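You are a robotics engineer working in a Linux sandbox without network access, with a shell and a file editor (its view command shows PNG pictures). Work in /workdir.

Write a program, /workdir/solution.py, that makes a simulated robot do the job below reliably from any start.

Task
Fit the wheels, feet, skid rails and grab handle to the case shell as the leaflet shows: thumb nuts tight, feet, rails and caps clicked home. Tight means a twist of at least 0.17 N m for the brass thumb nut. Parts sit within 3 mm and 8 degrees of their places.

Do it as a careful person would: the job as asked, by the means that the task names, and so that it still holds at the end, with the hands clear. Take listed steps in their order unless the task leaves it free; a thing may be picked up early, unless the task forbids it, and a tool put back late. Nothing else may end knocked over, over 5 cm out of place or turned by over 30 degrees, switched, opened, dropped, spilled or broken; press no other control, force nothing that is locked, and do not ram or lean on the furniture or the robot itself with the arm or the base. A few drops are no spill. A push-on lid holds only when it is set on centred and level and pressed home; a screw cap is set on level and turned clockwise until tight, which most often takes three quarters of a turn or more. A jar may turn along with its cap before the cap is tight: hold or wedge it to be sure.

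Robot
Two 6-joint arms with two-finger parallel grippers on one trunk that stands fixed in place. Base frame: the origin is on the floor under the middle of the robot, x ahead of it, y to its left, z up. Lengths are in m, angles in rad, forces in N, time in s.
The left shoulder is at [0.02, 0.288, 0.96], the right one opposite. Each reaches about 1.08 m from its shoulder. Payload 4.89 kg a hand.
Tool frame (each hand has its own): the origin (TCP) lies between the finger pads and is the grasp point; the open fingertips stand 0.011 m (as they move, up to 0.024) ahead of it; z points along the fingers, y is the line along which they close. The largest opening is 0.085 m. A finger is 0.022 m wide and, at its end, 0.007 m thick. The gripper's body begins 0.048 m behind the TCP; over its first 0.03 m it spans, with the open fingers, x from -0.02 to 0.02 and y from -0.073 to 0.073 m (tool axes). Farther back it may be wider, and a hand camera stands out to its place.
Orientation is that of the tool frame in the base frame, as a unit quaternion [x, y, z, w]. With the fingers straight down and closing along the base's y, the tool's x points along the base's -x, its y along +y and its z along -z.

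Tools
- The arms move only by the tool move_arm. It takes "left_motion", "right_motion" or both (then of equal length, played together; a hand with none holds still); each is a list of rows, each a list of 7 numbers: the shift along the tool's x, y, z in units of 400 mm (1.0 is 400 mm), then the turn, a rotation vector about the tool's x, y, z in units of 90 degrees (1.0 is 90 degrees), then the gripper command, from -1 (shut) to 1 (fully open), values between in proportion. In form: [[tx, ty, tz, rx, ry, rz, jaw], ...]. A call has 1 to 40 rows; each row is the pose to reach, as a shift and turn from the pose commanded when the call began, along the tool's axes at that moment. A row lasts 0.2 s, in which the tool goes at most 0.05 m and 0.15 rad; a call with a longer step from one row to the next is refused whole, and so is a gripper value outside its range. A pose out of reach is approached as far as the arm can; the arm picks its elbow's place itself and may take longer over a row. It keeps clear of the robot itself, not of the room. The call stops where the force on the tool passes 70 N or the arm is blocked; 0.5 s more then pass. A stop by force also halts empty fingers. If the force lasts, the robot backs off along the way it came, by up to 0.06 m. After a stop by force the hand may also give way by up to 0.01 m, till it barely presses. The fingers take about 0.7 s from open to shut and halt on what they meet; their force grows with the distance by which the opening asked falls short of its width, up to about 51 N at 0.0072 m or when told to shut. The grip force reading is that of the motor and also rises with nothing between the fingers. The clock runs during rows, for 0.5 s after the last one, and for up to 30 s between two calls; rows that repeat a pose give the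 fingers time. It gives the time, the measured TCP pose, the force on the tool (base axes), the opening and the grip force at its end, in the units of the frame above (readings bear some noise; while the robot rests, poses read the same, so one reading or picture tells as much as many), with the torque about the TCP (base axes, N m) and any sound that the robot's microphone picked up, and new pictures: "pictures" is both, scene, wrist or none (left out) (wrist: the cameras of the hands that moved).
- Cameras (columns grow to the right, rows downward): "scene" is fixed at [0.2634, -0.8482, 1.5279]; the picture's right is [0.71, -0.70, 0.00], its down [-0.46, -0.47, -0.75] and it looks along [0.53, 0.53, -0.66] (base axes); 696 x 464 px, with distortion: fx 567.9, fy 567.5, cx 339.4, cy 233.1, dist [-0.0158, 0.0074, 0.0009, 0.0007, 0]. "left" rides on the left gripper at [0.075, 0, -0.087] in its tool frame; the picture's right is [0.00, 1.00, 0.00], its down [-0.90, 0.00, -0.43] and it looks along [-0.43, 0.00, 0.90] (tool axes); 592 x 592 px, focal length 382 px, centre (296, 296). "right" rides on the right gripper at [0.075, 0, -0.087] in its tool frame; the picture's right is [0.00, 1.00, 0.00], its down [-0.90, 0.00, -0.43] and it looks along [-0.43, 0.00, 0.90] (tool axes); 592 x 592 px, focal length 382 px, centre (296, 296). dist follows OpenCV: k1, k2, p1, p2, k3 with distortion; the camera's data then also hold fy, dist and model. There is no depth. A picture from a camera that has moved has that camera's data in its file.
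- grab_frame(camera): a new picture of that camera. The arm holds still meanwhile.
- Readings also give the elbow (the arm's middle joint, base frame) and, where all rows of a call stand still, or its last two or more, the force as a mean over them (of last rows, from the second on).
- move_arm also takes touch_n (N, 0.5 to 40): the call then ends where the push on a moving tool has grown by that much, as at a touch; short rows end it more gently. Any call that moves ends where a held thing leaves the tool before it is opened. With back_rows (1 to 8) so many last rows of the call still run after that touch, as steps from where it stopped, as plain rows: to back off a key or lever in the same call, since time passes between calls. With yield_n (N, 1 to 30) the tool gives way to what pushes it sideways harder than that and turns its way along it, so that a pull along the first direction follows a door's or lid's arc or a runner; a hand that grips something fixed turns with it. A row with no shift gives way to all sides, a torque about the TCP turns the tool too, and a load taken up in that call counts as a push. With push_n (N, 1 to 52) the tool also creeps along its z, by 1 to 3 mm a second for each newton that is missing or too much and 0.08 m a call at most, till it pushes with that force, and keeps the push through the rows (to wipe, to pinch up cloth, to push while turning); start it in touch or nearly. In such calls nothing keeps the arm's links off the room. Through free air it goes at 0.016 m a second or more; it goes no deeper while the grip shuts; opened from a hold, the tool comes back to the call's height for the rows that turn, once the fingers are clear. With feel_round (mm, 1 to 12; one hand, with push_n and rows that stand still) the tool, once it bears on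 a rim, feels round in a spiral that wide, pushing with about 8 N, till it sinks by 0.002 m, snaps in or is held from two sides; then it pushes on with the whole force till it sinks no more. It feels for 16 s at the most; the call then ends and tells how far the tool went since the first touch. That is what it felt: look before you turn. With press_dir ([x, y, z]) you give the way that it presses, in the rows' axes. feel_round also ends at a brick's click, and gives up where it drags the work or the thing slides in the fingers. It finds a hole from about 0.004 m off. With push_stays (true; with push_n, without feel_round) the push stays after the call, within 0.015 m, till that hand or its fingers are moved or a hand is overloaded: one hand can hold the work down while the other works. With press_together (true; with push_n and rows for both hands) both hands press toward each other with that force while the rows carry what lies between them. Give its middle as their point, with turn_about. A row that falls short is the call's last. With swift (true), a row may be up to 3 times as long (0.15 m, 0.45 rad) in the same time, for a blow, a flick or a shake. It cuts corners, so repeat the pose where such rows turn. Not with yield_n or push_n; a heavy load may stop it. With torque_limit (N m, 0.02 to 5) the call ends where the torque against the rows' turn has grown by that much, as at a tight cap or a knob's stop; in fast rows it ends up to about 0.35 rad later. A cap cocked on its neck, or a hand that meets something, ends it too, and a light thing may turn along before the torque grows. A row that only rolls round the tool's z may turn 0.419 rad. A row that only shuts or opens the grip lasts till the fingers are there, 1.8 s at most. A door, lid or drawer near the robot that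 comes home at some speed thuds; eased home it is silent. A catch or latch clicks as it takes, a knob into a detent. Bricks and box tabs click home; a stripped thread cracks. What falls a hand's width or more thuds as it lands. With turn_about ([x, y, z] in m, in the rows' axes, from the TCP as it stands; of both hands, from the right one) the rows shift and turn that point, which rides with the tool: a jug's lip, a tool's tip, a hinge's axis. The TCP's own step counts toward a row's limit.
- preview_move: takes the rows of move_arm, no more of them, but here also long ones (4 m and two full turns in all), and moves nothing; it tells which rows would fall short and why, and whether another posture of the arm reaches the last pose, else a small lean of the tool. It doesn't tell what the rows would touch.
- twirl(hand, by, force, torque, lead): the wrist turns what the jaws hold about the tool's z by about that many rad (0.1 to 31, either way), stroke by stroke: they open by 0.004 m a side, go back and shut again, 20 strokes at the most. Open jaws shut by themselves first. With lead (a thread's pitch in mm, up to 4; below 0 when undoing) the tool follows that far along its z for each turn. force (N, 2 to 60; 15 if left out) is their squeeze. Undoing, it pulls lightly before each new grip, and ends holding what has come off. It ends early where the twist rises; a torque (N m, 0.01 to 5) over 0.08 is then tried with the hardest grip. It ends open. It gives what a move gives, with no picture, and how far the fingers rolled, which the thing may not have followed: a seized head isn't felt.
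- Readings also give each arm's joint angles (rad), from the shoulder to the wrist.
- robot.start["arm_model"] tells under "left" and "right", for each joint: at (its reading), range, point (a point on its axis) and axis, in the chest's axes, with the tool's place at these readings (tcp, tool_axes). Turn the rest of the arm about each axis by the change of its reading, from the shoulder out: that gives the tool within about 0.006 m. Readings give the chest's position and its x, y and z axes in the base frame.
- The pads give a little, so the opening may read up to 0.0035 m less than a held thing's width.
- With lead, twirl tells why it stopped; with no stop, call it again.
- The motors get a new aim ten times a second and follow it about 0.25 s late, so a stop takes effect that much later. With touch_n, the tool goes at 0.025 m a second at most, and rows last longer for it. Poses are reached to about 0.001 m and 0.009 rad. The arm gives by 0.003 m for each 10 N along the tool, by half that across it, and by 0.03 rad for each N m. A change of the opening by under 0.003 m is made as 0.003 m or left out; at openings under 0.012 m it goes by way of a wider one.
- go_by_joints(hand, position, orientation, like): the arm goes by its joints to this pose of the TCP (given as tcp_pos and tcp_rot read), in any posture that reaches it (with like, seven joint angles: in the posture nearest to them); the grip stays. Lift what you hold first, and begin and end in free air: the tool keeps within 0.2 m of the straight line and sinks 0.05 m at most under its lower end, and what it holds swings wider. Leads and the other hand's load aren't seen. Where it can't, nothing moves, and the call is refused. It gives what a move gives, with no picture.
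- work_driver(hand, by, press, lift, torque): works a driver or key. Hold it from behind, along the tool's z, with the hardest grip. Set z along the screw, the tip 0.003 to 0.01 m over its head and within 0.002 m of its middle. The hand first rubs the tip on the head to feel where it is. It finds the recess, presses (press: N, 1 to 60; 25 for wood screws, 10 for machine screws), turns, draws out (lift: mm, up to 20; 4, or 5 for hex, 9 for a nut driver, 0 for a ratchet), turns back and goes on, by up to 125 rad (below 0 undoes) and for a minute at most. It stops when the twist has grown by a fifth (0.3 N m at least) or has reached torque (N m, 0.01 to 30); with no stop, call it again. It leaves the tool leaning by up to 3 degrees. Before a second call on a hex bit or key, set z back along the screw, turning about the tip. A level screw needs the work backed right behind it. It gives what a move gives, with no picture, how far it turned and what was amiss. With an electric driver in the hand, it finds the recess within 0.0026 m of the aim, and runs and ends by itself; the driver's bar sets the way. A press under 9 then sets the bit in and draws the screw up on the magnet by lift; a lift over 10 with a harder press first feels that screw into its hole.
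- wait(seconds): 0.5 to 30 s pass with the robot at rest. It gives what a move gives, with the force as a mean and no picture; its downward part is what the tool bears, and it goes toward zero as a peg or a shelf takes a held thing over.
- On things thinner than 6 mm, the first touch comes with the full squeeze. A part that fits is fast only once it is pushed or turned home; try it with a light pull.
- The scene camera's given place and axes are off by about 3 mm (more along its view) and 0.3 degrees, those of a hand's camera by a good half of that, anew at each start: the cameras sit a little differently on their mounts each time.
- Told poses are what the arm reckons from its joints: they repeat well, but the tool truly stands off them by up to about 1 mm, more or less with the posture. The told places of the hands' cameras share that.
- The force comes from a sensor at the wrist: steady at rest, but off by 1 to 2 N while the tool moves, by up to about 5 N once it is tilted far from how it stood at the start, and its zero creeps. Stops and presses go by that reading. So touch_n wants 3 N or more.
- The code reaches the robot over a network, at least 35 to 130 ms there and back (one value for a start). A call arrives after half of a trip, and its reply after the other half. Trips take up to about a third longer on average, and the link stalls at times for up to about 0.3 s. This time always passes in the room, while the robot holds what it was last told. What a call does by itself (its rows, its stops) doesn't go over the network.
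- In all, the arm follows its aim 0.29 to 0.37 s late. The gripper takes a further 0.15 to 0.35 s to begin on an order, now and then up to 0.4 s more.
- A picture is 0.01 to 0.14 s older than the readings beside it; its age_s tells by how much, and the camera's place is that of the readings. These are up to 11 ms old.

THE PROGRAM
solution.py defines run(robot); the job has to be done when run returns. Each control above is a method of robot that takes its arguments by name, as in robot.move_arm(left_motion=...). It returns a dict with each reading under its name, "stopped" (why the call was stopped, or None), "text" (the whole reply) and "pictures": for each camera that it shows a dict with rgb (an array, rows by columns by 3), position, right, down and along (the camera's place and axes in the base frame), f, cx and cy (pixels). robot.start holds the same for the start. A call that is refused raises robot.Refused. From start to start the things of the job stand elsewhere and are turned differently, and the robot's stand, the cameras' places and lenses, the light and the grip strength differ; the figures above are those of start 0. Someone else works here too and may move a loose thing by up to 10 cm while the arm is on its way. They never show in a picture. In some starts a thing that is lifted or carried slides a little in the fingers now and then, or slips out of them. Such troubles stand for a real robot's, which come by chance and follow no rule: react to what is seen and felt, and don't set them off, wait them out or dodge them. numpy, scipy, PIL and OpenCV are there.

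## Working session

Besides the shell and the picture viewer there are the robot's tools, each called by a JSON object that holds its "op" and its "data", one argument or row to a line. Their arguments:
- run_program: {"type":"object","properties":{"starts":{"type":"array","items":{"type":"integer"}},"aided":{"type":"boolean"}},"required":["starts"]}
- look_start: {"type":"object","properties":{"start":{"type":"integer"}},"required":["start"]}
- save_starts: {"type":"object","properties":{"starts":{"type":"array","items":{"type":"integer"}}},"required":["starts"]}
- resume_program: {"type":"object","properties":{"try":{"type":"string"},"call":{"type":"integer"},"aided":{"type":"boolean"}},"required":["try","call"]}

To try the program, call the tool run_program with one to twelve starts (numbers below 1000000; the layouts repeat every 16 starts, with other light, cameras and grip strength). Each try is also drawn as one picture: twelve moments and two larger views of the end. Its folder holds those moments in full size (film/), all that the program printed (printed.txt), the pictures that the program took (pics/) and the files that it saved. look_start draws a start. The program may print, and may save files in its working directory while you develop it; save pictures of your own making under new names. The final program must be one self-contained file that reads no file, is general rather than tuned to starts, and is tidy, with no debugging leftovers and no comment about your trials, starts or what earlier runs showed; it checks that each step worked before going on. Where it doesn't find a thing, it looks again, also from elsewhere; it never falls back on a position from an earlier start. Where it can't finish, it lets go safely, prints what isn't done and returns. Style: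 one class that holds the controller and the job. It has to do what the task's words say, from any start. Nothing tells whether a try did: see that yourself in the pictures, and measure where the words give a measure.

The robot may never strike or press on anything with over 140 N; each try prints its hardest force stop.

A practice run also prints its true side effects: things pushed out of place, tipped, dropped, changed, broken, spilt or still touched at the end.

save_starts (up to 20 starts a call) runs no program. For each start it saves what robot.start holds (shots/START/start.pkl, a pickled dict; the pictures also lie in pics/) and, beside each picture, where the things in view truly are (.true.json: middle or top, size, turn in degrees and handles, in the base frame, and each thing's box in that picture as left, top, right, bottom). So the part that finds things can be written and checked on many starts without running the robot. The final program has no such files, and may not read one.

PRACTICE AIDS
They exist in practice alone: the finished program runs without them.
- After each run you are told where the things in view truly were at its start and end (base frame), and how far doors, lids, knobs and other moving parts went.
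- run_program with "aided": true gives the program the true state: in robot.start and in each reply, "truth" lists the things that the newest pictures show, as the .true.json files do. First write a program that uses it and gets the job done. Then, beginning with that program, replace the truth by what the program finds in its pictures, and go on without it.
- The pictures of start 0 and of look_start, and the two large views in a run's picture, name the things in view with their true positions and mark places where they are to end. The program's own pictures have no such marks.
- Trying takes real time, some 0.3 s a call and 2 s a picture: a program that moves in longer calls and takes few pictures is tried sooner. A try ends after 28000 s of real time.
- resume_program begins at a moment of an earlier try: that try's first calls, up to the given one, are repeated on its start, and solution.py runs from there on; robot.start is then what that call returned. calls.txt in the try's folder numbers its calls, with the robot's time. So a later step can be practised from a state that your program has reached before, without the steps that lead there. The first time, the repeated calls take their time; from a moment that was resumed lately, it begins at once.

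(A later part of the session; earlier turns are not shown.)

```bash
cd /workdir; cat src/f_job.py
```

```text
# ---------------------------------------------------------------- the controller and the job

PATIENCE = 20
ON_TABLE = np.array([1, 1, 0, 0, 0, 0.5])
PARKED = {'left': upright_tool((0.45, 0.55, 1.05)), 'right': upright_tool((0.45, -0.55, 1.05))}
LOOKOUTS = {'right': [(0.69, -0.08, -45, 0), (0.76, -0.08, 40, 10), (0.69, -0.33, 45, 0), (0.8, -0.33, -35, 12),
                      (0.69, -0.6, -45, 0), (0.78, -0.6, 35, 10)],
            'left': [(0.69, 0.16, -45, 0), (0.78, 0.1, 40, 12), (0.69, 0.42, 45, 0), (0.79, 0.38, -35, 12)]}


class CaseFitter:
    class Setback(Exception):
        """A step didn't go as planned."""

    def __init__(self, robot):
        self.robot = robot
        self.tool, self.opening, self.jaw = {}, {}, dict.fromkeys(HANDS, 1.0)
        self.mount_error = dict.fromkeys(HANDS, np.eye(4))
        self.gain, self.calibrated, self.in_doubt = {}, False, True
        self.surveys = self.clicks = self.wall = 0
        self.shell = self.held = self.table = self.leaflet = self.berth = None
        self.loose, self.racks, self.fitted, self.used_spots, self.vain_looks = [], [], [], [], {}
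        self.note(robot.start)

    # ------------------------------------------------------------ moving

    def note(self, reply):
        self.reply = reply
        self.clicks += any(text.startswith('heard') and ('snap' in text or 'click' in text)
                           for text in reply['text'].splitlines())
        for hand in HANDS:
            self.tool[hand] = frame(reply[hand + '_tcp_pos'], Rotation.from_quat(reply[hand + '_tcp_rot']).as_matrix())
            self.opening[hand] = reply[hand + '_opening']
        return reply

    def play(self, hand, rows, **options):
        """Plays rows of one hand's motion. Gives the reason if it is stopped on the way."""
        reason = self.note(self.robot.move_arm(**{hand + '_motion': np.array(rows).tolist()}, **options))['stopped']
        if reason and 'left the tool' in reason:
            raise self.Setback(f'a part slipped from the {hand} hand')
        return reason

    def follow(self, hand, poses, pictures='none', **options):
        """Moves the tool through poses. Gives the reason if it is stopped on the way."""
        poses = list(poses)
        while poses:
            back, previous, rows = inverse(self.tool[hand]), self.tool[hand], []
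            while poses and len(rows) < 40 and np.linalg.norm(turn_vector((back @ previous)[:3, :3])) < 1.5:
                previous, *further = line(previous, poses[0])
                if not further:
                    poses.pop(0)
                step = back @ previous
                rows.append([*step[:3, 3] / 0.4, *turn_vector(step[:3, :3]) / (math.pi / 2), self.jaw[hand]])
            reason = self.play(hand, rows, pictures='none' if poses else pictures, **options)
            if reason:
                return reason
        return None

    def move(self, hand, poses, **options):
        """Moves through free air."""
        reason = self.follow(hand, poses, **options)
        if reason:
            raise self.Setback(f'the {hand} hand was stopped: {reason}')

    def set_opening(self, hand, opening):
        """Sets the opening that the next rows ask for."""
        self.jaw[hand] = min(2 * opening / FULL_OPENING - 1, 1.0)

    def open_to(self, hand, opening):
        self.set_opening(hand, opening)
        self.follow(hand, [self.tool[hand]])

    def rise(self, hand, height):
        self.move(hand, [within_reach(hand, pose)
                         for pose in line(self.tool[hand], shifted(self.tool[hand], EZ * height), 12 * MM)])

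    def route(self, hand, goal):
        """A way up, across and down to a tool pose, as low as the things on the table allow."""
        heights = np.maximum(grown(self.heights(), 8), TABLE + 60 * MM) + 14 * MM
        heights[:, :self.wall] = 2
        points = np.vstack([*hand_points(self.opening[hand]), *hand_points((self.jaw[hand] + 1) / 2 * FULL_OPENING)])[::3]
        if self.held:
            points = np.vstack([points, apply(self.held.hold, self.held.sort.body.points[::5])])
        for height in max(self.tool[hand][2, 3], goal[2, 3]) + np.arange(15) * 0.02:
            up, down = ([within_reach(hand, pose) for pose in line(end, shifted(end, EZ * (height - end[2, 3])), 0.03)]
                        for end in (self.tool[hand], goal))
            first, last = arm_posture(hand, np.array([up[-1], down[-1]]))[0]
            count = 3 * math.ceil(max(np.linalg.norm(up[-1][:3, 3] - down[-1][:3, 3]) / 0.04,
                                      np.abs(last - first).max() / 0.11, 0.5))
            across = [tool_pose(hand, joints) for joints in np.linspace(first, last, count + 1)]
            where = placed_points(hand, np.array(across), points)
            if (where[..., 2] > heights[cells(where)]).all():
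                return up + [up[-1]] + across[3::3] + down[::-1] + [goal]
        raise self.Setback(f'no free way for the {hand} hand')

    def way_to(self, hand, goal):
        """Sends the other hand aside and gives this hand's route."""
        other = HANDS[hand == 'left']
        if np.linalg.norm(self.tool[other][:3, 3] - PARKED[other][:3, 3]) > 0.02:
            self.move(other, self.route(other, PARKED[other]))
        return self.route(hand, goal)

    def look(self, hand, poses=()):
        """Moves through the poses, comes to rest and gives the hand camera's view."""
        poses = list(poses) or [self.tool[hand]]
        self.move(hand, poses + poses[-1:] * 2, pictures='wrist')
        picture = self.reply['pictures'][hand]
        view = Record(hand=hand, pose=camera_pose(picture) @ self.mount_error[hand], f=picture['f'],
                      centre=np.array([picture['cx'], picture['cy']]) - 0.5, rgb=picture['rgb'],
                      image=GAMMA[picture['rgb']], tool=self.tool[hand],
                      gripper=gripper_body(max(round(self.opening[hand] / MM), 0)))
        if self.gain:
            self.label(view)
        return view

    def look_at(self, hand, point, near, distance, sight=-EZ):
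        """Looks at a point as nearly along a line of sight as the arm can, in a posture like that of a tool pose, and
        from farther off only if it has to."""
        attitudes = np.array([upright_tool((0, 0, 0), *angles) for angles in lattice((-180, -45), (165, 45), 15) * DEGREE])
        slants = np.arccos(np.minimum(sight @ attitudes[:, :3, :3] @ CLEAR_SIGHT, 1))
        maps = self.room(self.heights() + 10 * MM)
        for further in np.arange(5) * 0.07:
            options = shifted(attitudes, point - attitudes[:, :3, :3] @ ((distance + further) * CLEAR_SIGHT + CAMERA))
            change = np.abs(arm_posture(hand, options)[0] - arm_posture(hand, near)[0]).sum(1)
            costs = np.where(reachable(hand, options), 2 * slants + 0.3 * change, np.inf)
            costs += crowding(hand, options, hand_points(FULL_OPENING), maps)
            if np.isfinite(costs.min()):
                return self.look(hand, self.way_to(hand, options[costs.argmin()]))
        raise self.Setback('no place to look from')

    # ------------------------------------------------------------ what is where

    def things(self):
        """Every known thing that isn't held, the fitted ones at their seats."""
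        assembly = [self.shell, *self.fitted] if self.shell else []
        for part in assembly[1:]:
            part.pose = self.shell.pose @ part.seat
        return [thing for thing in [*assembly, *self.racks, *self.loose] if thing is not self.held]

    def heights(self, without=()):
        """The map of how high things stand."""
        if self.shell is None:
            return np.full(MAP_SHAPE, TABLE + 0.15, np.float32)
        heights = TABLE + self.leaflet
        for thing in self.things():
            if not any(thing is other for other in without):
                stamp(heights, thing.sort.body, thing.pose)
        return heights

    def room(self, heights):
        """The map of heights with the wall beside the table, widened by each margin."""
        heights = np.where(np.arange(MAP_SHAPE[1]) < self.wall + 10, np.float32(2), heights)
        return [grown(heights, reach) for reach, _ in MARGINS]

    def screens(self, thing):
        """The bodies that may hide a thing."""
        screens = [(other.sort.body, other.pose, 0.4 * MM) for other in self.things() if other is not thing]
        if self.held and self.held is not thing:
            screens.append((self.held.sort.body, self.tool[self.held.hand] @ self.held.hold, MM))
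        return screens

    def label(self, view):
        view.labels = colour_labels(view.rgb, self.gain[view.hand])
        view.labels[grown(silhouette(view, view.gripper, view.tool), 4) > 0] = UNSEEN

    def balance(self, views):
        """Takes each camera's colour cast from the table."""
        for hand in HANDS:
            colours = np.vstack([from_above(view, view.rgb[:340], TABLE)[150:330:3, 150:720:3].reshape(-1, 3)
                                 for view in views if view.hand == hand]).astype(float)
            plain = colours[(colours.min(1) > 60) & (colours.min(1) > 0.6 * colours.max(1))]
            self.gain[hand] = (TABLE_COLOUR / np.median(plain, axis=0)).astype(np.float32)
        for view in views:
            self.label(view)

    def map_room(self, views):
        """Finds the table's top, the heights of the leaflet on it, and how far the arm may swing past its right end."""
        every = range(BLUE, WOOD + 1)
        self.table = largest_patch(grown((colour_share(views, (BLUE, TEAL), every, TABLE) > 0.6).astype(np.uint8), -2))
        paper = largest_patch((colour_share(views, (WHITE, GREY), every, TABLE) > 0.6) & (grown(self.table, -6) > 0))
        self.wall = max(int(self.table.any(0).argmax() - 0.12 / CELL), 1)
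        behind = np.maximum.accumulate(paper, axis=0)
        self.leaflet = grown(np.minimum(np.cumsum(behind, axis=0) * 2.5 * CELL, 0.3).astype(np.float32), 2)

    def measure(self, views, thing, *searches, enough=1, **options):
        """Fits a thing in the views that show most of it, with one search after the other, each a doubt and a spread
        in pixels. Gives its pose and how well it matches."""
        body, screens = thing.sort.body, self.screens(thing)
        shown = [len(visible_edges(view, body, thing.pose, screens)) for view in views]
        views = [views[k] for k in np.argsort(shown)[::-1][:3] if shown[k] >= max(8, 0.3 * max(shown))]
        best, best_match = thing.pose, 0
        for doubt, spread in searches if views else ():
            pose, edges = fit_pose(views, body, thing.pose, doubt, screens, spread=spread, **options)
            match = (edges + colour_match(views, thing.sort, pose, screens)) / 2
            if match > best_match + 0.025:
                best, best_match = pose, match
                self.last_fit = (views, body, pose, screens, edges, 2 * match - edges)  # DEV
            if match > enough:
                break
        return best, best_match

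    def guesses(self, views, sort, resting, area, rise=0):
        """Things of one sort that the views may show resting in one way, each fitted and rated."""
        for guess in likely_poses(views, sort, resting, area):
            middle = apply(guess, sort.body.middle)
            same_both_ways = sort is not SHELL and abs(resting[2, 2]) > 0.999
            for angle in range(0, 180, 45) if sort is WHEEL else (0,) if same_both_ways else (0, 180):
                thing = Record(sort=sort, pose=turned(guess, EZ * angle * DEGREE, middle))
                spread = 3 + (70 + 30 * rise) * sort.body.radius
                thing.pose, thing.match = self.measure(views, thing, ((10, 10, rise, 0, 0, 5), spread),
                                                       ((10, 10, rise, 0, 0, 10), spread + 10), enough=0.75)
                yield thing

    def find(self, views, sorts, area):
        """The missing things of some sorts that the views show within an area, resting as they came."""
        candidates = []
        for sort in sorted(sorts, key=lambda sort: -sort.body.radius):
            for thing in list(self.guesses(self.unexplained(views, sort) if self.shell else views, sort, sort.comes, area)):
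                candidates.append(thing)
                if thing.match > 0.7:
                    area = area & ~grown(footprint(sort.body, thing.pose), 2)
        found, taken = [], np.zeros(MAP_SHAPE, np.uint8)
        for thing in sorted(candidates, key=lambda candidate: -candidate.match):
            own = footprint(thing.sort.body, thing.pose)
            wanted = self.missing(thing.sort) > sum(other.sort is thing.sort for other in found)
            if thing.match > 0.5 and wanted and taken[own > 0].mean() < 0.25:
                found.append(thing)
                taken |= own
        self.candidates = candidates  # DEV
        return found

    def missing(self, sort):
        return sort.count - sum(part.sort is sort for part in self.loose + self.fitted)

    def still_there(self, views, thing):
        pose, thing.match = self.measure(views, thing, (3 * ON_TABLE, 6))
        if thing.match > 0.58:
            thing.pose = pose
        return thing.match > 0.58

    def find_shell(self, views):
        """Finds the shell; later on, wherever it may have been moved to with what is fitted to it."""
        if self.shell is None:
            shells = self.find(views, [SHELL], self.table)
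            if not shells:
                raise self.Setback('the shell is not to be seen')
            self.shell, = shells
            return
        shell, last, fits = self.shell, self.shell.pose, []
        for start in [last, *likely_poses(views, SHELL, SHELL.comes, self.table)]:
            shell.pose = start @ HALF_TURN[int(start[:3, 0] @ last[:3, 0] < 0)]
            for search in (10 * ON_TABLE, 16), (2 * ON_TABLE, 5):
                shell.pose, match = self.measure(views, shell, search)
            fits.append((shell.pose, match))
        self.dev('shell fits', [(round(m, 2), ((p - last)[:2, 3] * 1000).round(1)) for p, m in fits])  # DEV
        shell.pose, shell.match = max(fits, key=lambda fit: fit[1])
        if shell.match < 0.6:
            shell.pose = last
            raise self.Setback('the shell is not to be seen')

    def unexplained(self, views, sort, margin=25):
        """The views without the known things that share a part's colours, and without the room beyond a margin of so
        many cells round the table."""
        area, rest_of_views = grown(self.table & (self.leaflet == 0), margin), []
        for view in views:
            shown = in_picture(view, area) | silhouette(view, SHELL.body, self.shell.pose)
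            labels = np.where(shown | (view.labels == BLUE), view.labels, UNSEEN).astype(np.uint8)
            for thing in self.things():
                if {*sort.colours} & {*thing.sort.colours}:
                    explained = np.isin(labels, [*thing.sort.colours, *{*sort.colours} & {*thing.sort.trim}])
                    labels[(grown(silhouette(view, thing.sort.body, thing.pose), 2) > 0) & explained] = UNSEEN
            rest_of_views.append(Record(**{**vars(view), 'labels': labels}))
        return rest_of_views

    def strays(self, views, sort):
        """The middles of patches in a part's colour that no known thing explains, the largest first."""
        views = self.unexplained(views, sort, -2)
        ground = np.minimum(self.heights([*self.loose, *self.fitted]), TABLE + SHELL_TOP * MM)
        patches = []
        for height in TABLE + np.array([8, 22, 48, 66, 88]) * MM:
            share = colour_share(views, sort.colours, (BLUE, WOOD, TEAL), height)
            zone = self.table & (self.leaflet == 0) & (height > ground) & (height < ground + 55 * MM)
            _, _, sizes, middles = cv2.connectedComponentsWithStats(grown((share > 0.55) & zone, -1))
            patches += [(size[-1], np.r_[middle[::-1] * CELL + MAP_CORNER, height])
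                        for size, middle in zip(sizes[1:], middles[1:])]
        points = []
        self.patches = []  # DEV
        for _, point in sorted(patches, key=lambda patch: -patch[0]):
            if all(np.linalg.norm((point - other)[:2]) > max(sort.body.radius, 25 * MM) for other in points):
                points.append(point)
                self.patches.append((_, point))  # DEV
        return points

    def identify(self, sort, point, expected=()):
        """Looks at a place from several sides. Gives the part of this sort that lies there in any way, or None."""
        hand = nearest_hand(point)
        self.set_opening(hand, FULL_OPENING)
        views = [self.look_at(hand, point, self.tool[hand], 0.17 + 1.3 * sort.body.radius, sight) for sight in SIGHTS]
        return self.recognise(self.unexplained(views, sort), sort, point, expected)

    def refined(self, views, sort, pose):
        """Things fitted from a rough pose: in any attitude and, if that is nearly a way of resting, in that way."""
        free = Record(sort=sort, pose=pose, bonus=-0.05)
        free.pose, free.match = self.measure(views, free, ((2, 2, 2, 3, 3, 3), 5), ((5, 5, 5, 10, 10, 10), 12),
                                             ((8, 8, 10, 20, 20, 20), 25))
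        ups = [symmetry[:3, :3] @ resting[2, :3] for resting in sort.rests for symmetry in sort.spins]
        up = free.pose[:3, :3] @ max(ups, key=lambda way: way @ free.pose[2, :3])
        if up[2] < math.cos(10 * DEGREE):
            return [free]
        level = Record(sort=sort, pose=turned(free.pose, swing(up, EZ), middle_of(free)), bonus=0)
        above = apply(level.pose, sort.body.vertices)[:, 2].min() - TABLE
        on_table = -6 * MM < above < 2.5 * MM
        level.pose[2, 3] -= above * on_table
        level.pose, level.match = self.measure(views, level, ((2, 2, 0 if on_table else 2, 0, 0, 1), 4))
        return [free, level]

    @staticmethod
    def rated(views, thing, bounds):
        """Rates a guess by its match, less for edges that it leaves unexplained and for lying above or within the
        ground, which is given by its upper and lower bounds."""
        sort = thing.sort
        points = apply(thing.pose, np.vstack([sort.body.points, sort.body.vertices]))
        afloat, sunk = ((points[:, 2] - heights[cells(points)]).min() / MM for heights in bounds)
        thing.rating = (thing.match + thing.bonus - 0.03 * np.clip(max(afloat, -sunk) - 1.2, 0, 4)
                        + 0.02 * same_way_up(sort, sort.comes, thing.pose)
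                        - 0.3 * (stray_edges(views, sort.body, thing.pose) if thing.match > 0.4 else 1))
        return thing

    def recognise(self, views, sort, point, expected=()):
        """The part of a sort that the views show near a point: in one of the expected poses, at rest in another way or
        leaning on something. None if there is none."""
        area = np.zeros(MAP_SHAPE, np.uint8)
        area[cells(point)] = 1
        area = grown(area, round((25 * MM + sort.body.radius / 2) / CELL))
        ground = self.heights()
        levels = np.unique(np.round(np.percentile(ground[area > 0] - TABLE, (15, 50, 85), method='lower'), 2))
        at_rest = [thing for resting in sort.rests for level in levels
                   for thing in self.guesses(views, sort, shifted(resting, EZ * level), area, 4)]
        poses = [thing.pose for thing in sorted(at_rest, key=lambda thing: -thing.match)[:6]]
        poses += [*expected, *tumbled_poses(views, sort, point)]
        bounds, guesses = (grown(ground, 1), grown(ground, -2)), []
        for angle in (90, 45, 0):
            guesses += [self.rated(views, thing, bounds) for pose in poses for thing in self.refined(views, sort, pose)]
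            first = max(guesses, key=lambda thing: thing.rating).pose
            poses = [turned(first, axis * degrees * DEGREE, apply(first, sort.body.middle))
                     for axis in first[:3, :2].T for degrees in range(0, 360, angle or 360)]
        self.last_guesses = guesses  # DEV
        best, *rivals = sorted(guesses, key=lambda thing: -thing.rating)
        for rival in rivals:
            if rival.rating > best.rating - 0.1 and not same_way_up(sort, rival.pose, best.pose):
                screens = self.screens(rival)
                holds, gains = (thing.rating + 0.25 * telling_edges(views, sort.body, thing.pose, other.pose, screens)
                                for thing, other in ((best, rival), (rival, best)))
                self.dev('  duel', best.pose[2, :3].round(1), (holds - best.rating) * 4, rival.pose[2, :3].round(1), (gains - rival.rating) * 4)  # DEV
                best = rival if gains > holds else best
        self.dev('identify', sort.name, point, f'=> {best.match:.2f}/{best.rating:.2f}', best.pose[2, :3].round(2), '|', *[f'{t.match:.2f}/{t.rating:.2f}{t.pose[2, :3].round(1)}' for t in sorted(guesses, key=lambda t: -t.rating) if not same_way_up(sort, t.pose, best.pose)][:2])  # DEV
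        self.last_fit = (views, sort.body, best.pose, self.screens(best), best.match, best.rating); self.dev_fit('identified', best, best.pose, 0)  # DEV
        return best if best.match > 0.63 else None

    def search(self, views):
        """Finds missing parts wherever and however they lie. Places that were looked at in vain come last."""
        for sort in sorted(STEPS, key=lambda sort: -sort.body.radius):
            vain = self.vain_looks.setdefault(sort.name, [])
            before, allowed = len(vain), self.missing(sort) + 2
            while self.missing(sort) and len(vain) < before + allowed:
                points = [point for point in self.strays(views, sort)
                          if stretch(nearest_hand(point), point) < 1.15 and not count_near(point, vain[before:])]
                if not points:
                    break
                point = min(points, key=lambda point: count_near(point, vain))
                part = self.identify(sort, point)
                known = [middle_of(other) for other in self.things() if other.sort is sort]
                if part and all(np.linalg.norm(middle_of(part) - middle) > 12 * MM for middle in known):
                    self.loose.append(part)
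                else:
                    vain.append(point)

    def calibrate(self, views):
        """Finds how each camera sits on its mount, so that all views agree on where the things are."""
        things = [self.shell, *self.loose]
        told = [view.pose for view in views]
        doubt = np.r_[np.tile(np.repeat([2 * MM, 0.2 * DEGREE], 3), 2),
                      np.tile(np.repeat([0.25 * MM, 0.04 * DEGREE], 3), len(views)), np.ones(3 * len(things))]
        errors, first_thing = np.zeros(len(doubt)), 12 + 6 * len(views)
        for spread in (5, 4, 3, 2, 1.5, 1.5):
            normal, pull = np.diag(doubt ** -2.0), -errors / doubt ** 2
            for v, view in enumerate(views):
                camera = twist_map(view.pose[:3, :3], view.pose[:3, 3])
                for t, thing in enumerate(things):
                    index = visible_edges(view, thing.sort.body, thing.pose, self.screens(thing))
                    rows, offsets, _ = edge_equations(view, thing.sort.body, thing.pose, index, spread)
                    own = twist_map(np.eye(3), thing.pose[:3, 3])[:, [0, 1, 5]]
                    rows = rows @ np.c_[-camera, -camera, own] * (1 if thing is self.shell else 0.5)
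                    where = np.r_[6 * HANDS.index(view.hand) + np.arange(6), 12 + 6 * v + np.arange(6),
                                  first_thing + 3 * t + np.arange(3)]
                    normal[np.ix_(where, where)] += rows.T @ rows
                    pull[where] += rows.T @ offsets * (1 if thing is self.shell else 0.5)
            normal[first_thing + 2::3, first_thing + 2::3] += np.eye(len(things)) * 400
            step = np.linalg.solve(normal, pull)
            errors[:first_thing] += step[:first_thing]
            for thing, (x, y, yaw) in zip(things, step[first_thing:].reshape(-1, 3)):
                thing.pose = shifted(turned(thing.pose, EZ * yaw, thing.pose[:3, 3]), (x, y, 0))
            mounts = [frame(error[:3], turn(error[3:])) for error in errors[:first_thing].reshape(-1, 6)]
            self.mount_error = dict(zip(HANDS, mounts))
            for view, pose, own_error in zip(views, told, mounts[2:]):
                view.pose = pose @ self.mount_error[view.hand] @ own_error
        self.calibrated = True
        self.dev('mount', errors[:12] * 1000, 'per view', errors[12:first_thing].reshape(-1, 6).std(0) * 1000)  # DEV

    def survey(self):
        """Looks over the whole table, from slightly other places each time, and takes stock."""
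        views, aside = [], 30 * MM * math.sin(2.4 * self.surveys)
        for hand, lookouts in LOOKOUTS.items():
            self.set_opening(hand, FULL_OPENING)
            for x, y, yaw, lean in lookouts:
                tool = upright_tool((x, y + aside, 1.05), yaw * DEGREE + 10 * aside, lean * DEGREE)
                views.append(self.look(hand, self.way_to(hand, tool)))
        self.surveys += 1
        if not self.gain:
            self.balance(views)
        self.map_room(views)
        self.racks = find_racks(views, self.table & (self.leaflet == 0))
        self.find_shell(views)
        if not self.calibrated:
            self.loose = self.find(views, STEPS, grown(self.table & (self.leaflet == 0), -8))
            self.calibrate(views)
        self.loose = [part for part in self.loose if self.still_there(views, part)]
        self.dev('missing', [(sort.name, self.missing(sort)) for sort in STEPS if self.missing(sort)])  # DEV
        self.search(views)
        self.dev_things()  # DEV
```

```bash
cd /workdir; sed -n 1,300p src/g_job.py
```

```text
    # ------------------------------------------------------------ taking and setting down

    def plan(self, part, start, targets, seating=False, grips=None):
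        """The cheapest hand and hold for moving a part from a pose to one of some others; its cost is infinite if
        there is none."""
        sort, best, spins = part.sort, Record(cost=np.inf), np.array(part.sort.spins)
        at_target = self.room(self.heights([part, *self.fitted] if part is self.shell else [part]))
        own = self.heights() if part is self.shell else np.zeros(MAP_SHAPE, np.float32)
        stamp(own, sort.body, start)
        at_start = [np.maximum(heights, own) for heights in at_target]
        drop = EZ * (sort.drop * MM if seating else 0 if part is self.shell else LEAST_DROP)
        targets = np.vstack([shifted(target, drop) @ spins for target in targets])
        for pinch in sort.grips[:1 if seating else None] if grips is None else grips:
            ends = [Record(poses=start @ spins, points=hand_points(pinch.width + 2 * TAKE_GAP, pinch.width),
                           maps=at_start, limits={'skew': 0.5}),
                    Record(poses=targets, points=releasing_points(pinch.width),
                           maps=at_target, limits={'dip': 0.4} if seating else {})]
            for hand in HANDS:
                cost, picks = best_hold(hand, pinch, ends, best.cost)
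                if picks:
                    best = Record(cost=cost, part=part, hand=hand, pinch=pinch, start=picks[0][0],
                                  take=picks[0][1], target=shifted(picks[1][0], -drop))
        return best

    def plan_seating(self, part, start):
        return self.plan(part, start, [self.shell.pose @ seat for seat in self.free_seats(part.sort)], True)

    def free_seats(self, sort):
        return [seat for seat in sort.seats if not any(
            part.sort is sort and np.linalg.norm((part.seat - seat)[:3, 3]) < 10 * MM for part in self.fitted)]

    def places(self, part, resting, hands, keep_out=0):
        """Spot by spot, the best first, the poses in which a part could rest free on the table in one way."""
        free = self.table & (self.heights([part]) < TABLE + MM) & (keep_out == 0)
        space = cv2.distanceTransform(free, cv2.DIST_L2, 5) * CELL
        spots = np.argwhere(space[::8, ::8] > 30 * MM) * 8 * CELL + MAP_CORNER
        costs = (10 * sum(np.maximum(stretch(hand, spots) - 0.78, 0) for hand in hands)
                 + 15 * np.maximum(80 * MM + part.sort.body.radius / 2 - space[cells(spots)], 0)
                 + np.linalg.norm(spots - part.pose[:2, 3], axis=1)
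                 + sum(0.15 * (np.linalg.norm(spots - spot, axis=1) < 50 * MM) for spot in self.used_spots))
        for _ in range(min(8, len(spots))):
            spot = spots[costs.argmin()]
            costs[np.linalg.norm(spots - spot, axis=1) < 60 * MM] += 100
            poses = [pose for pose in yawed(part.sort, resting, spot)
                     if space[cells(apply(pose, part.sort.body.vertices))].min() > 14 * MM]
            if poses:
                yield poses

    def take(self, plan):
        """Looks at a part from close by and again just before the fingers reach it, grips it and measures how it sits
        in the fingers."""
        part, hand, width, body = plan.part, plan.hand, plan.pinch.width, plan.part.sort.body
        part.pose, views = plan.start, []
        self.set_opening(hand, width + 2 * TAKE_GAP)
        for sight in (-EZ, *SIGHTS[1:]):
            views.append(self.look_at(hand, middle_of(part), plan.take, 0.17 + 0.8 * body.radius, sight))
            pose, match = self.measure(views, part, (3 * ON_TABLE, 8), (10 * ON_TABLE, 25))
            self.dev_fit('seen', part, pose, match)  # DEV
            if match > 0.55:
                break
        else:
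            self.forget(part)
            raise self.Setback(f'the {part.sort.name} is not where it was')
        self.check_neighbours(views[0], part)
        grasp = pose @ inverse(part.pose) @ plan.take
        part.pose = pose
        view = self.look(hand, self.way_to(hand, shifted(grasp, EZ * 30 * MM)))
        pose, match = self.measure([view], part, (ON_TABLE, 6))
        self.dev_fit('near', part, pose, match)  # DEV
        if part is not self.shell and match < 0.4:
            raise self.Setback(f'the {part.sort.name} has moved')
        self.follow(hand, line(self.tool[hand], grasp, 4 * MM), touch_n=6)
        self.dev('down to grasp', self.reply['stopped'], (self.tool[hand] - grasp)[2, 3] * 1000)  # DEV
        if self.reply['stopped'] and (self.tool[hand] - grasp)[2, 3] > 1.5 * MM:
            raise self.Setback(f'the fingers met something beside the {part.sort.name}')
        self.set_opening(hand, 0)
        view = self.look(hand)
        pose, match = self.measure([view], part, ((0.7, 2, 0.4, 0.5, 0.5, 2), 8), ((4, 4, 1, 1, 1, 4), 25),
                                   axes=level_axes(grasp))
        self.dev_fit('gripped', part, pose, match)  # DEV
        if not plan.pinch.least < self.opening[hand] < width + 4 * MM:
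            raise self.Setback(f'the fingers missed the {part.sort.name}')
        if part is self.shell or match < 0.5:
            pose = part.pose
        part.pose, part.hand, part.width, part.hold = pose, hand, width, inverse(view.tool) @ pose
        self.held = part
        self.forget(part)

    def forget(self, part):
        self.loose = [other for other in self.loose if other is not part]

    def check_neighbours(self, view, part):
        """Calls for a new survey, once for each, where other loose parts are no longer in their places."""
        for other in self.loose:
            if other is not part and not hasattr(other, 'doubted') and shows_bare_table(view, other.sort.body, other.pose):
                other.doubted = True
                raise self.Setback(f'a {other.sort.name} has moved')

    def holds(self):
        return self.held is not None and self.opening[self.held.hand] > 3 * MM

    def check_hold(self, view):
        """Measures anew how the held part sits in the fingers."""
        part = self.held
        if not self.holds():
            raise self.Setback(f'the {part.sort.name} is no longer in the fingers')
        part.pose = view.tool @ part.hold
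        pose, match = self.measure([view], part, ((0.4, 0.4, 0.3, 0.4, 0.6, 0.4), 4), ((1, 0.5, 4, 0.5, 2, 0.5), 12),
                                   ((3, 0.5, 6, 0.5, 5, 0.5), 30), axes=level_axes(view.tool),
                                   centre=apply(view.tool, EZ * 15 * MM))
        self.dev_fit('in hand', part, pose, match)  # DEV
        part.hold = inverse(view.tool) @ pose

    def track_shell(self, view, focus):
        """Measures the shell anew, most exactly at a point given in its frame. Tells whether the view shows enough
        of it."""
        shell = self.shell
        if len(visible_edges(view, SHELL.body, shell.pose, self.screens(shell))) < 70:
            return False
        pose, match = self.measure([view], shell, (2 * ON_TABLE, 6), (10 * ON_TABLE, 30))
        self.dev_fit('shell', shell, pose, match)  # DEV
        if match > 0.68:
            pose = fit_pose([view], SHELL.body, pose, (1, 1, 1, 0.1, 0.1, 0.3), self.screens(shell), spread=2.5)[0]
            level = spin(heading(pose))
            shell.pose = shifted(level, (*(apply(pose, focus) - apply(level, focus))[:2], TABLE))
        return match > 0.68

    def check_shell(self, view, focus=(0, 0, 0)):
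        """Measures the shell in a view or, if that shows too little of it, in a look from above."""
        if not self.track_shell(view, focus):
            middle = apply(self.shell.pose, np.array(focus) * 0.7)
            if not self.track_shell(self.look_at(view.hand, middle, view.tool, 0.33), focus):
                raise self.Setback('the shell is not where it was')
            self.move(view.hand, self.way_to(view.hand, view.tool))

    def over(self, seat, height, offset=(0, 0)):
        """The tool pose that holds the part some mm over its seat."""
        return shifted(self.shell.pose @ seat, np.array([*offset, height]) * MM) @ inverse(self.held.hold)

    def feel_down(self, goal, force=6):
        hand = self.held.hand
        return self.follow(hand, line(self.tool[hand], goal, 3 * MM), touch_n=force)

    def insert(self, seat):
        """Lets the held part down onto its seat, trying round about where it stays on top of a peg. A nut can't sink,
        so it is let down until it stands on the middle of its stud."""
        hand, sort = self.held.hand, self.held.sort
        mouth = seat[:3, 3] + EZ * sort.entry * MM
        view = self.look(hand, self.way_to(hand, within_reach(hand, self.over(seat, sort.entry + 40))))
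        self.check_hold(view)
        self.check_shell(view, mouth)
        for offset in SEARCH * (sort is not NUT):
            self.feel_down(self.over(seat, sort.entry + 9, offset))
            view = self.look(hand)
            self.check_hold(view)
            if sort is NUT and self.held.hold[2, 2] > -math.cos(3 * DEGREE):
                raise self.Setback('the thumb nut has tilted in the fingers')
            self.track_shell(view, mouth)
            for height in (4.5, 2):
                self.feel_down(self.over(seat, sort.entry + height, offset))
            self.dev('off', self.misfit(seat) * 1000)  # DEV
            self.feel_down(self.over(seat, sort.drop or -2, offset))
            self.dev('down', sort.name, self.reply['stopped'], self.misfit(seat) * 1000)  # DEV
            *aside, height = self.misfit(seat) / MM
            if height < sort.slack and (sort is not NUT or math.hypot(*aside) < 0.6):
                return
        raise self.Setback(f'the {sort.name} does not go on')

    def misfit(self, seat):
        """Where the held part is, seen from its seat."""
        return (self.tool[self.held.hand] @ self.held.hold)[:3, 3] - (self.shell.pose @ seat)[:3, 3]

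    def let_go(self, part):
        """Opens the fingers a little and lifts them clear."""
        self.held = None
        self.open_to(part.hand, part.width + 2 * RELEASE_GAP)
        self.rise(part.hand, 60 * MM)

    def set_down(self, pose):
        """Sets the held part down on the table, or lets it go just above it if the fingers would touch first."""
        part = self.held
        above = within_reach(part.hand, shifted(pose, EZ * 30 * MM) @ inverse(part.hold))
        self.check_hold(self.look(part.hand, self.way_to(part.hand, above)))
        tool = pose @ inverse(part.hold)
        lift = max(TABLE + MM - apply(tool, np.vstack(hand_points(part.width)))[:, 2].min(), -1.5 * MM)
        self.feel_down(shifted(tool, EZ * (lift + 6 * MM)))
        self.feel_down(shifted(tool, EZ * lift), 3)
        self.dev('set down', part.sort.name, pose[:3, 3], pose[2, :3], lift * 1000, ((self.tool[part.hand] @ part.hold)[2, 3] - pose[2, 3]) * 1000)  # DEV
        self.let_go(part)
        self.used_spots.append(pose[:2, 3])
        found = self.identify(part.sort, apply(pose, part.sort.body.middle), [pose])
        if not found:
            raise self.Setback(f'the {part.sort.name} is not where it was set down')
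        self.loose.append(found)

    def put_away(self):
        """Sets the held part down wherever there is room."""
        part, lift = self.held, EZ * (LEAST_DROP + 3 * MM)
        pinch = Record(holds=inverse(part.hold)[None], costs=np.zeros(1))
        end = Record(points=releasing_points(part.width), maps=self.room(self.heights()), limits={'skew': 0.15})
        for resting in part.sort.stages + part.sort.rests[1:]:
            for poses in self.places(part, resting, [part.hand]):
                end.poses = shifted(np.vstack([pose @ np.array(part.sort.spins) for pose in poses]), lift)
                picks = best_hold(part.hand, pinch, [end])[1]
                if picks:
                    return self.set_down(shifted(picks[0][0], -lift))
        raise self.Setback(f'no room for the {part.sort.name}')

    def shift(self, plans):
        """Carries out the first of some plans that can be carried out. Tells whether there was one."""
        plan = next((plan for plan in plans if np.isfinite(plan.cost)), None)
        if plan:
            self.dev('shift', plan.part.sort.name, plan.hand, plan.cost, 'from', plan.start[2, :3], 'to', plan.target[2, :3], 'tilt', math.degrees(math.acos(min(-plan.take[2, 2], 1))))  # DEV
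            self.take(plan)
            self.set_down(plan.target)
        return plan is not None

    def leads_on(self, part, pose):
        """Whether a part that was set down in this pose could be seated next, or righted by a further stage."""
        sort = part.sort
        if same_way_up(sort, sort.comes, pose):
            return np.isfinite(self.plan_seating(part, pose).cost)
        if not same_way_up(sort, nearest_rest(sort, pose), pose):
            return True
        return any(np.isfinite(self.plan(part, pose, yawed(sort, stage, pose[:2, 3])).cost)
                   for stage in stages_to(sort, pose)[:-1])

    def staging_plans(self, part):
        """Plans that set a part down where a hand can take it on toward its seat, as far righted as can be."""
        seat = self.shell.pose @ self.free_seats(part.sort)[0]
        for stage in stages_to(part.sort, part.pose):
            upright = same_way_up(part.sort, stage, part.sort.comes)
            hands = {nearest_hand(pose[:3, 3]) for pose in (part.pose, seat if upright else part.pose)}
            for poses in self.places(part, stage, hands):
                if np.isfinite(self.plan(part, part.pose, poses).cost):
                    poses = [pose for pose in poses if self.leads_on(part, pose)]
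                    if poses:
                        yield self.plan(part, part.pose, poses)

    def moving_plans(self, part, keep_out=0):
        """Plans that move a part to a roomy place: with the same side up, or else gripped anyhow as it lies."""
        sort, hands = part.sort, [nearest_hand(part.pose[:3, 3])]
        for poses in self.places(part, nearest_rest(sort, part.pose), hands, keep_out):
            yield self.plan(part, part.pose, poses)
        places = list(self.places(part, rest(sort.body, part.pose[2, :3]), hands, keep_out))[:3]
        for pinch, poses in product(rough_grips(sort.body, part.pose), places):
            yield self.plan(part, part.pose, poses, grips=[pinch])

    def astray(self, part):
        """Whether a part leans on something or lies on the shell."""
        on_shell = footprint(SHELL.body, self.shell.pose)[cells(middle_of(part))]
        return on_shell or not same_way_up(part.sort, nearest_rest(part.sort, part.pose), part.pose)

    def clearing_plans(self, part):
        """Plans that take a part off what it lies on, move its neighbours away, but not from under it, or just move
        it elsewhere."""
        if self.astray(part):
            yield from self.moving_plans(part)
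        own = footprint(part.sort.body, part.pose)
        distances, top = cv2.distanceTransform(1 - own, cv2.DIST_L2, 5) * CELL, part.pose[2, 3]
        gaps = [distances[footprint(other.sort.body, other.pose) > 0].min() for other in self.loose]
        for gap, other in sorted(zip(gaps, self.loose), key=lambda pair: pair[0]):
            if other is not part and gap < 70 * MM and not (gap == 0 and self.astray(part) and other.pose[2, 3] < top):
                yield from self.moving_plans(other, distances < 90 * MM)
        if not self.astray(part):
            yield from self.moving_plans(part)

    # ------------------------------------------------------------ bringing the shell within reach

    def berths(self):
        """The places for the shell from which the arms can do the rest of the job, the best first, each with the
        parts that lie in the way there."""
        start = self.shell.pose
        steps = np.vstack([np.zeros(3), lattice((-22, -26, -18), (4, 22, 18), 2) * (0.01, 0.01, 5 * DEGREE)])
        goals = level_poses(start[:2, 3] + steps[:, :2], heading(start) + steps[:, 2])
        costs = 3 * np.linalg.norm(steps[:, :2], axis=1) + 0.6 * np.abs(steps[:, 2]) + 0.8 * steps.any(1)
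        corners = goals[:, None, :3, 3] + rectangle(-163, 163, -95, 95, 0) * MM @ goals[:, :3, :3].transpose(0, 2, 1)
        costs[(self.table[cells(corners)] == 0).any(1) & steps.any(1)] = np.inf
        for sort in (NUT, *STEPS[:3], *STEPS[5:]):
            parts = [part.pose[:3, 3] for part in self.loose if part.sort is sort]
            for seat in self.free_seats(sort):
                live = np.isfinite(costs)
                costs[live] += np.min([seat_effort(hand, goals[live], sort, seat)
                                       + 3 * (sum(stretch(hand, part) > 1 for part in parts) / max(len(parts), 1))
                                       for hand in HANDS], axis=0)
        live = np.isfinite(costs)
        steps, goals, costs = steps[live], goals[live], costs[live]
        shares = np.linspace(1 / 8, 1, 8)[:, None]
        ways = level_poses(start[:2, 3] + shares[..., None] * steps[:, :2], heading(start) + shares * steps[:, 2])
        margins = (8 * MM + 14 * MM * shares) * steps.any(1)
        obstacles = [np.argwhere((self.leaflet > 0)[::4, ::4] & (self.leaflet < 0.03)[::4, ::4]) * 4 * CELL + MAP_CORNER]
        obstacles += [outline(thing.sort.body, thing.pose) for thing in self.racks + self.loose]
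        hits = np.array([(shell_gaps(ways, points) < np.minimum(margins, shell_gaps(start, points) - MM)).any(0)
                         if len(points) else np.zeros(len(goals), bool) for points in obstacles])
        fixed = 1 + len(self.racks)
        costs += np.where(hits[:fixed].any(0), np.inf, 2 * hits[fixed:].sum(0))
        return [Record(pose=goals[k], cost=costs[k], moves=steps[k].any(),
                       blockers=[part for part, hit in zip(self.loose, hits[fixed:, k]) if hit])
                for k in np.argsort(costs)[:40] if np.isfinite(costs[k])]
```

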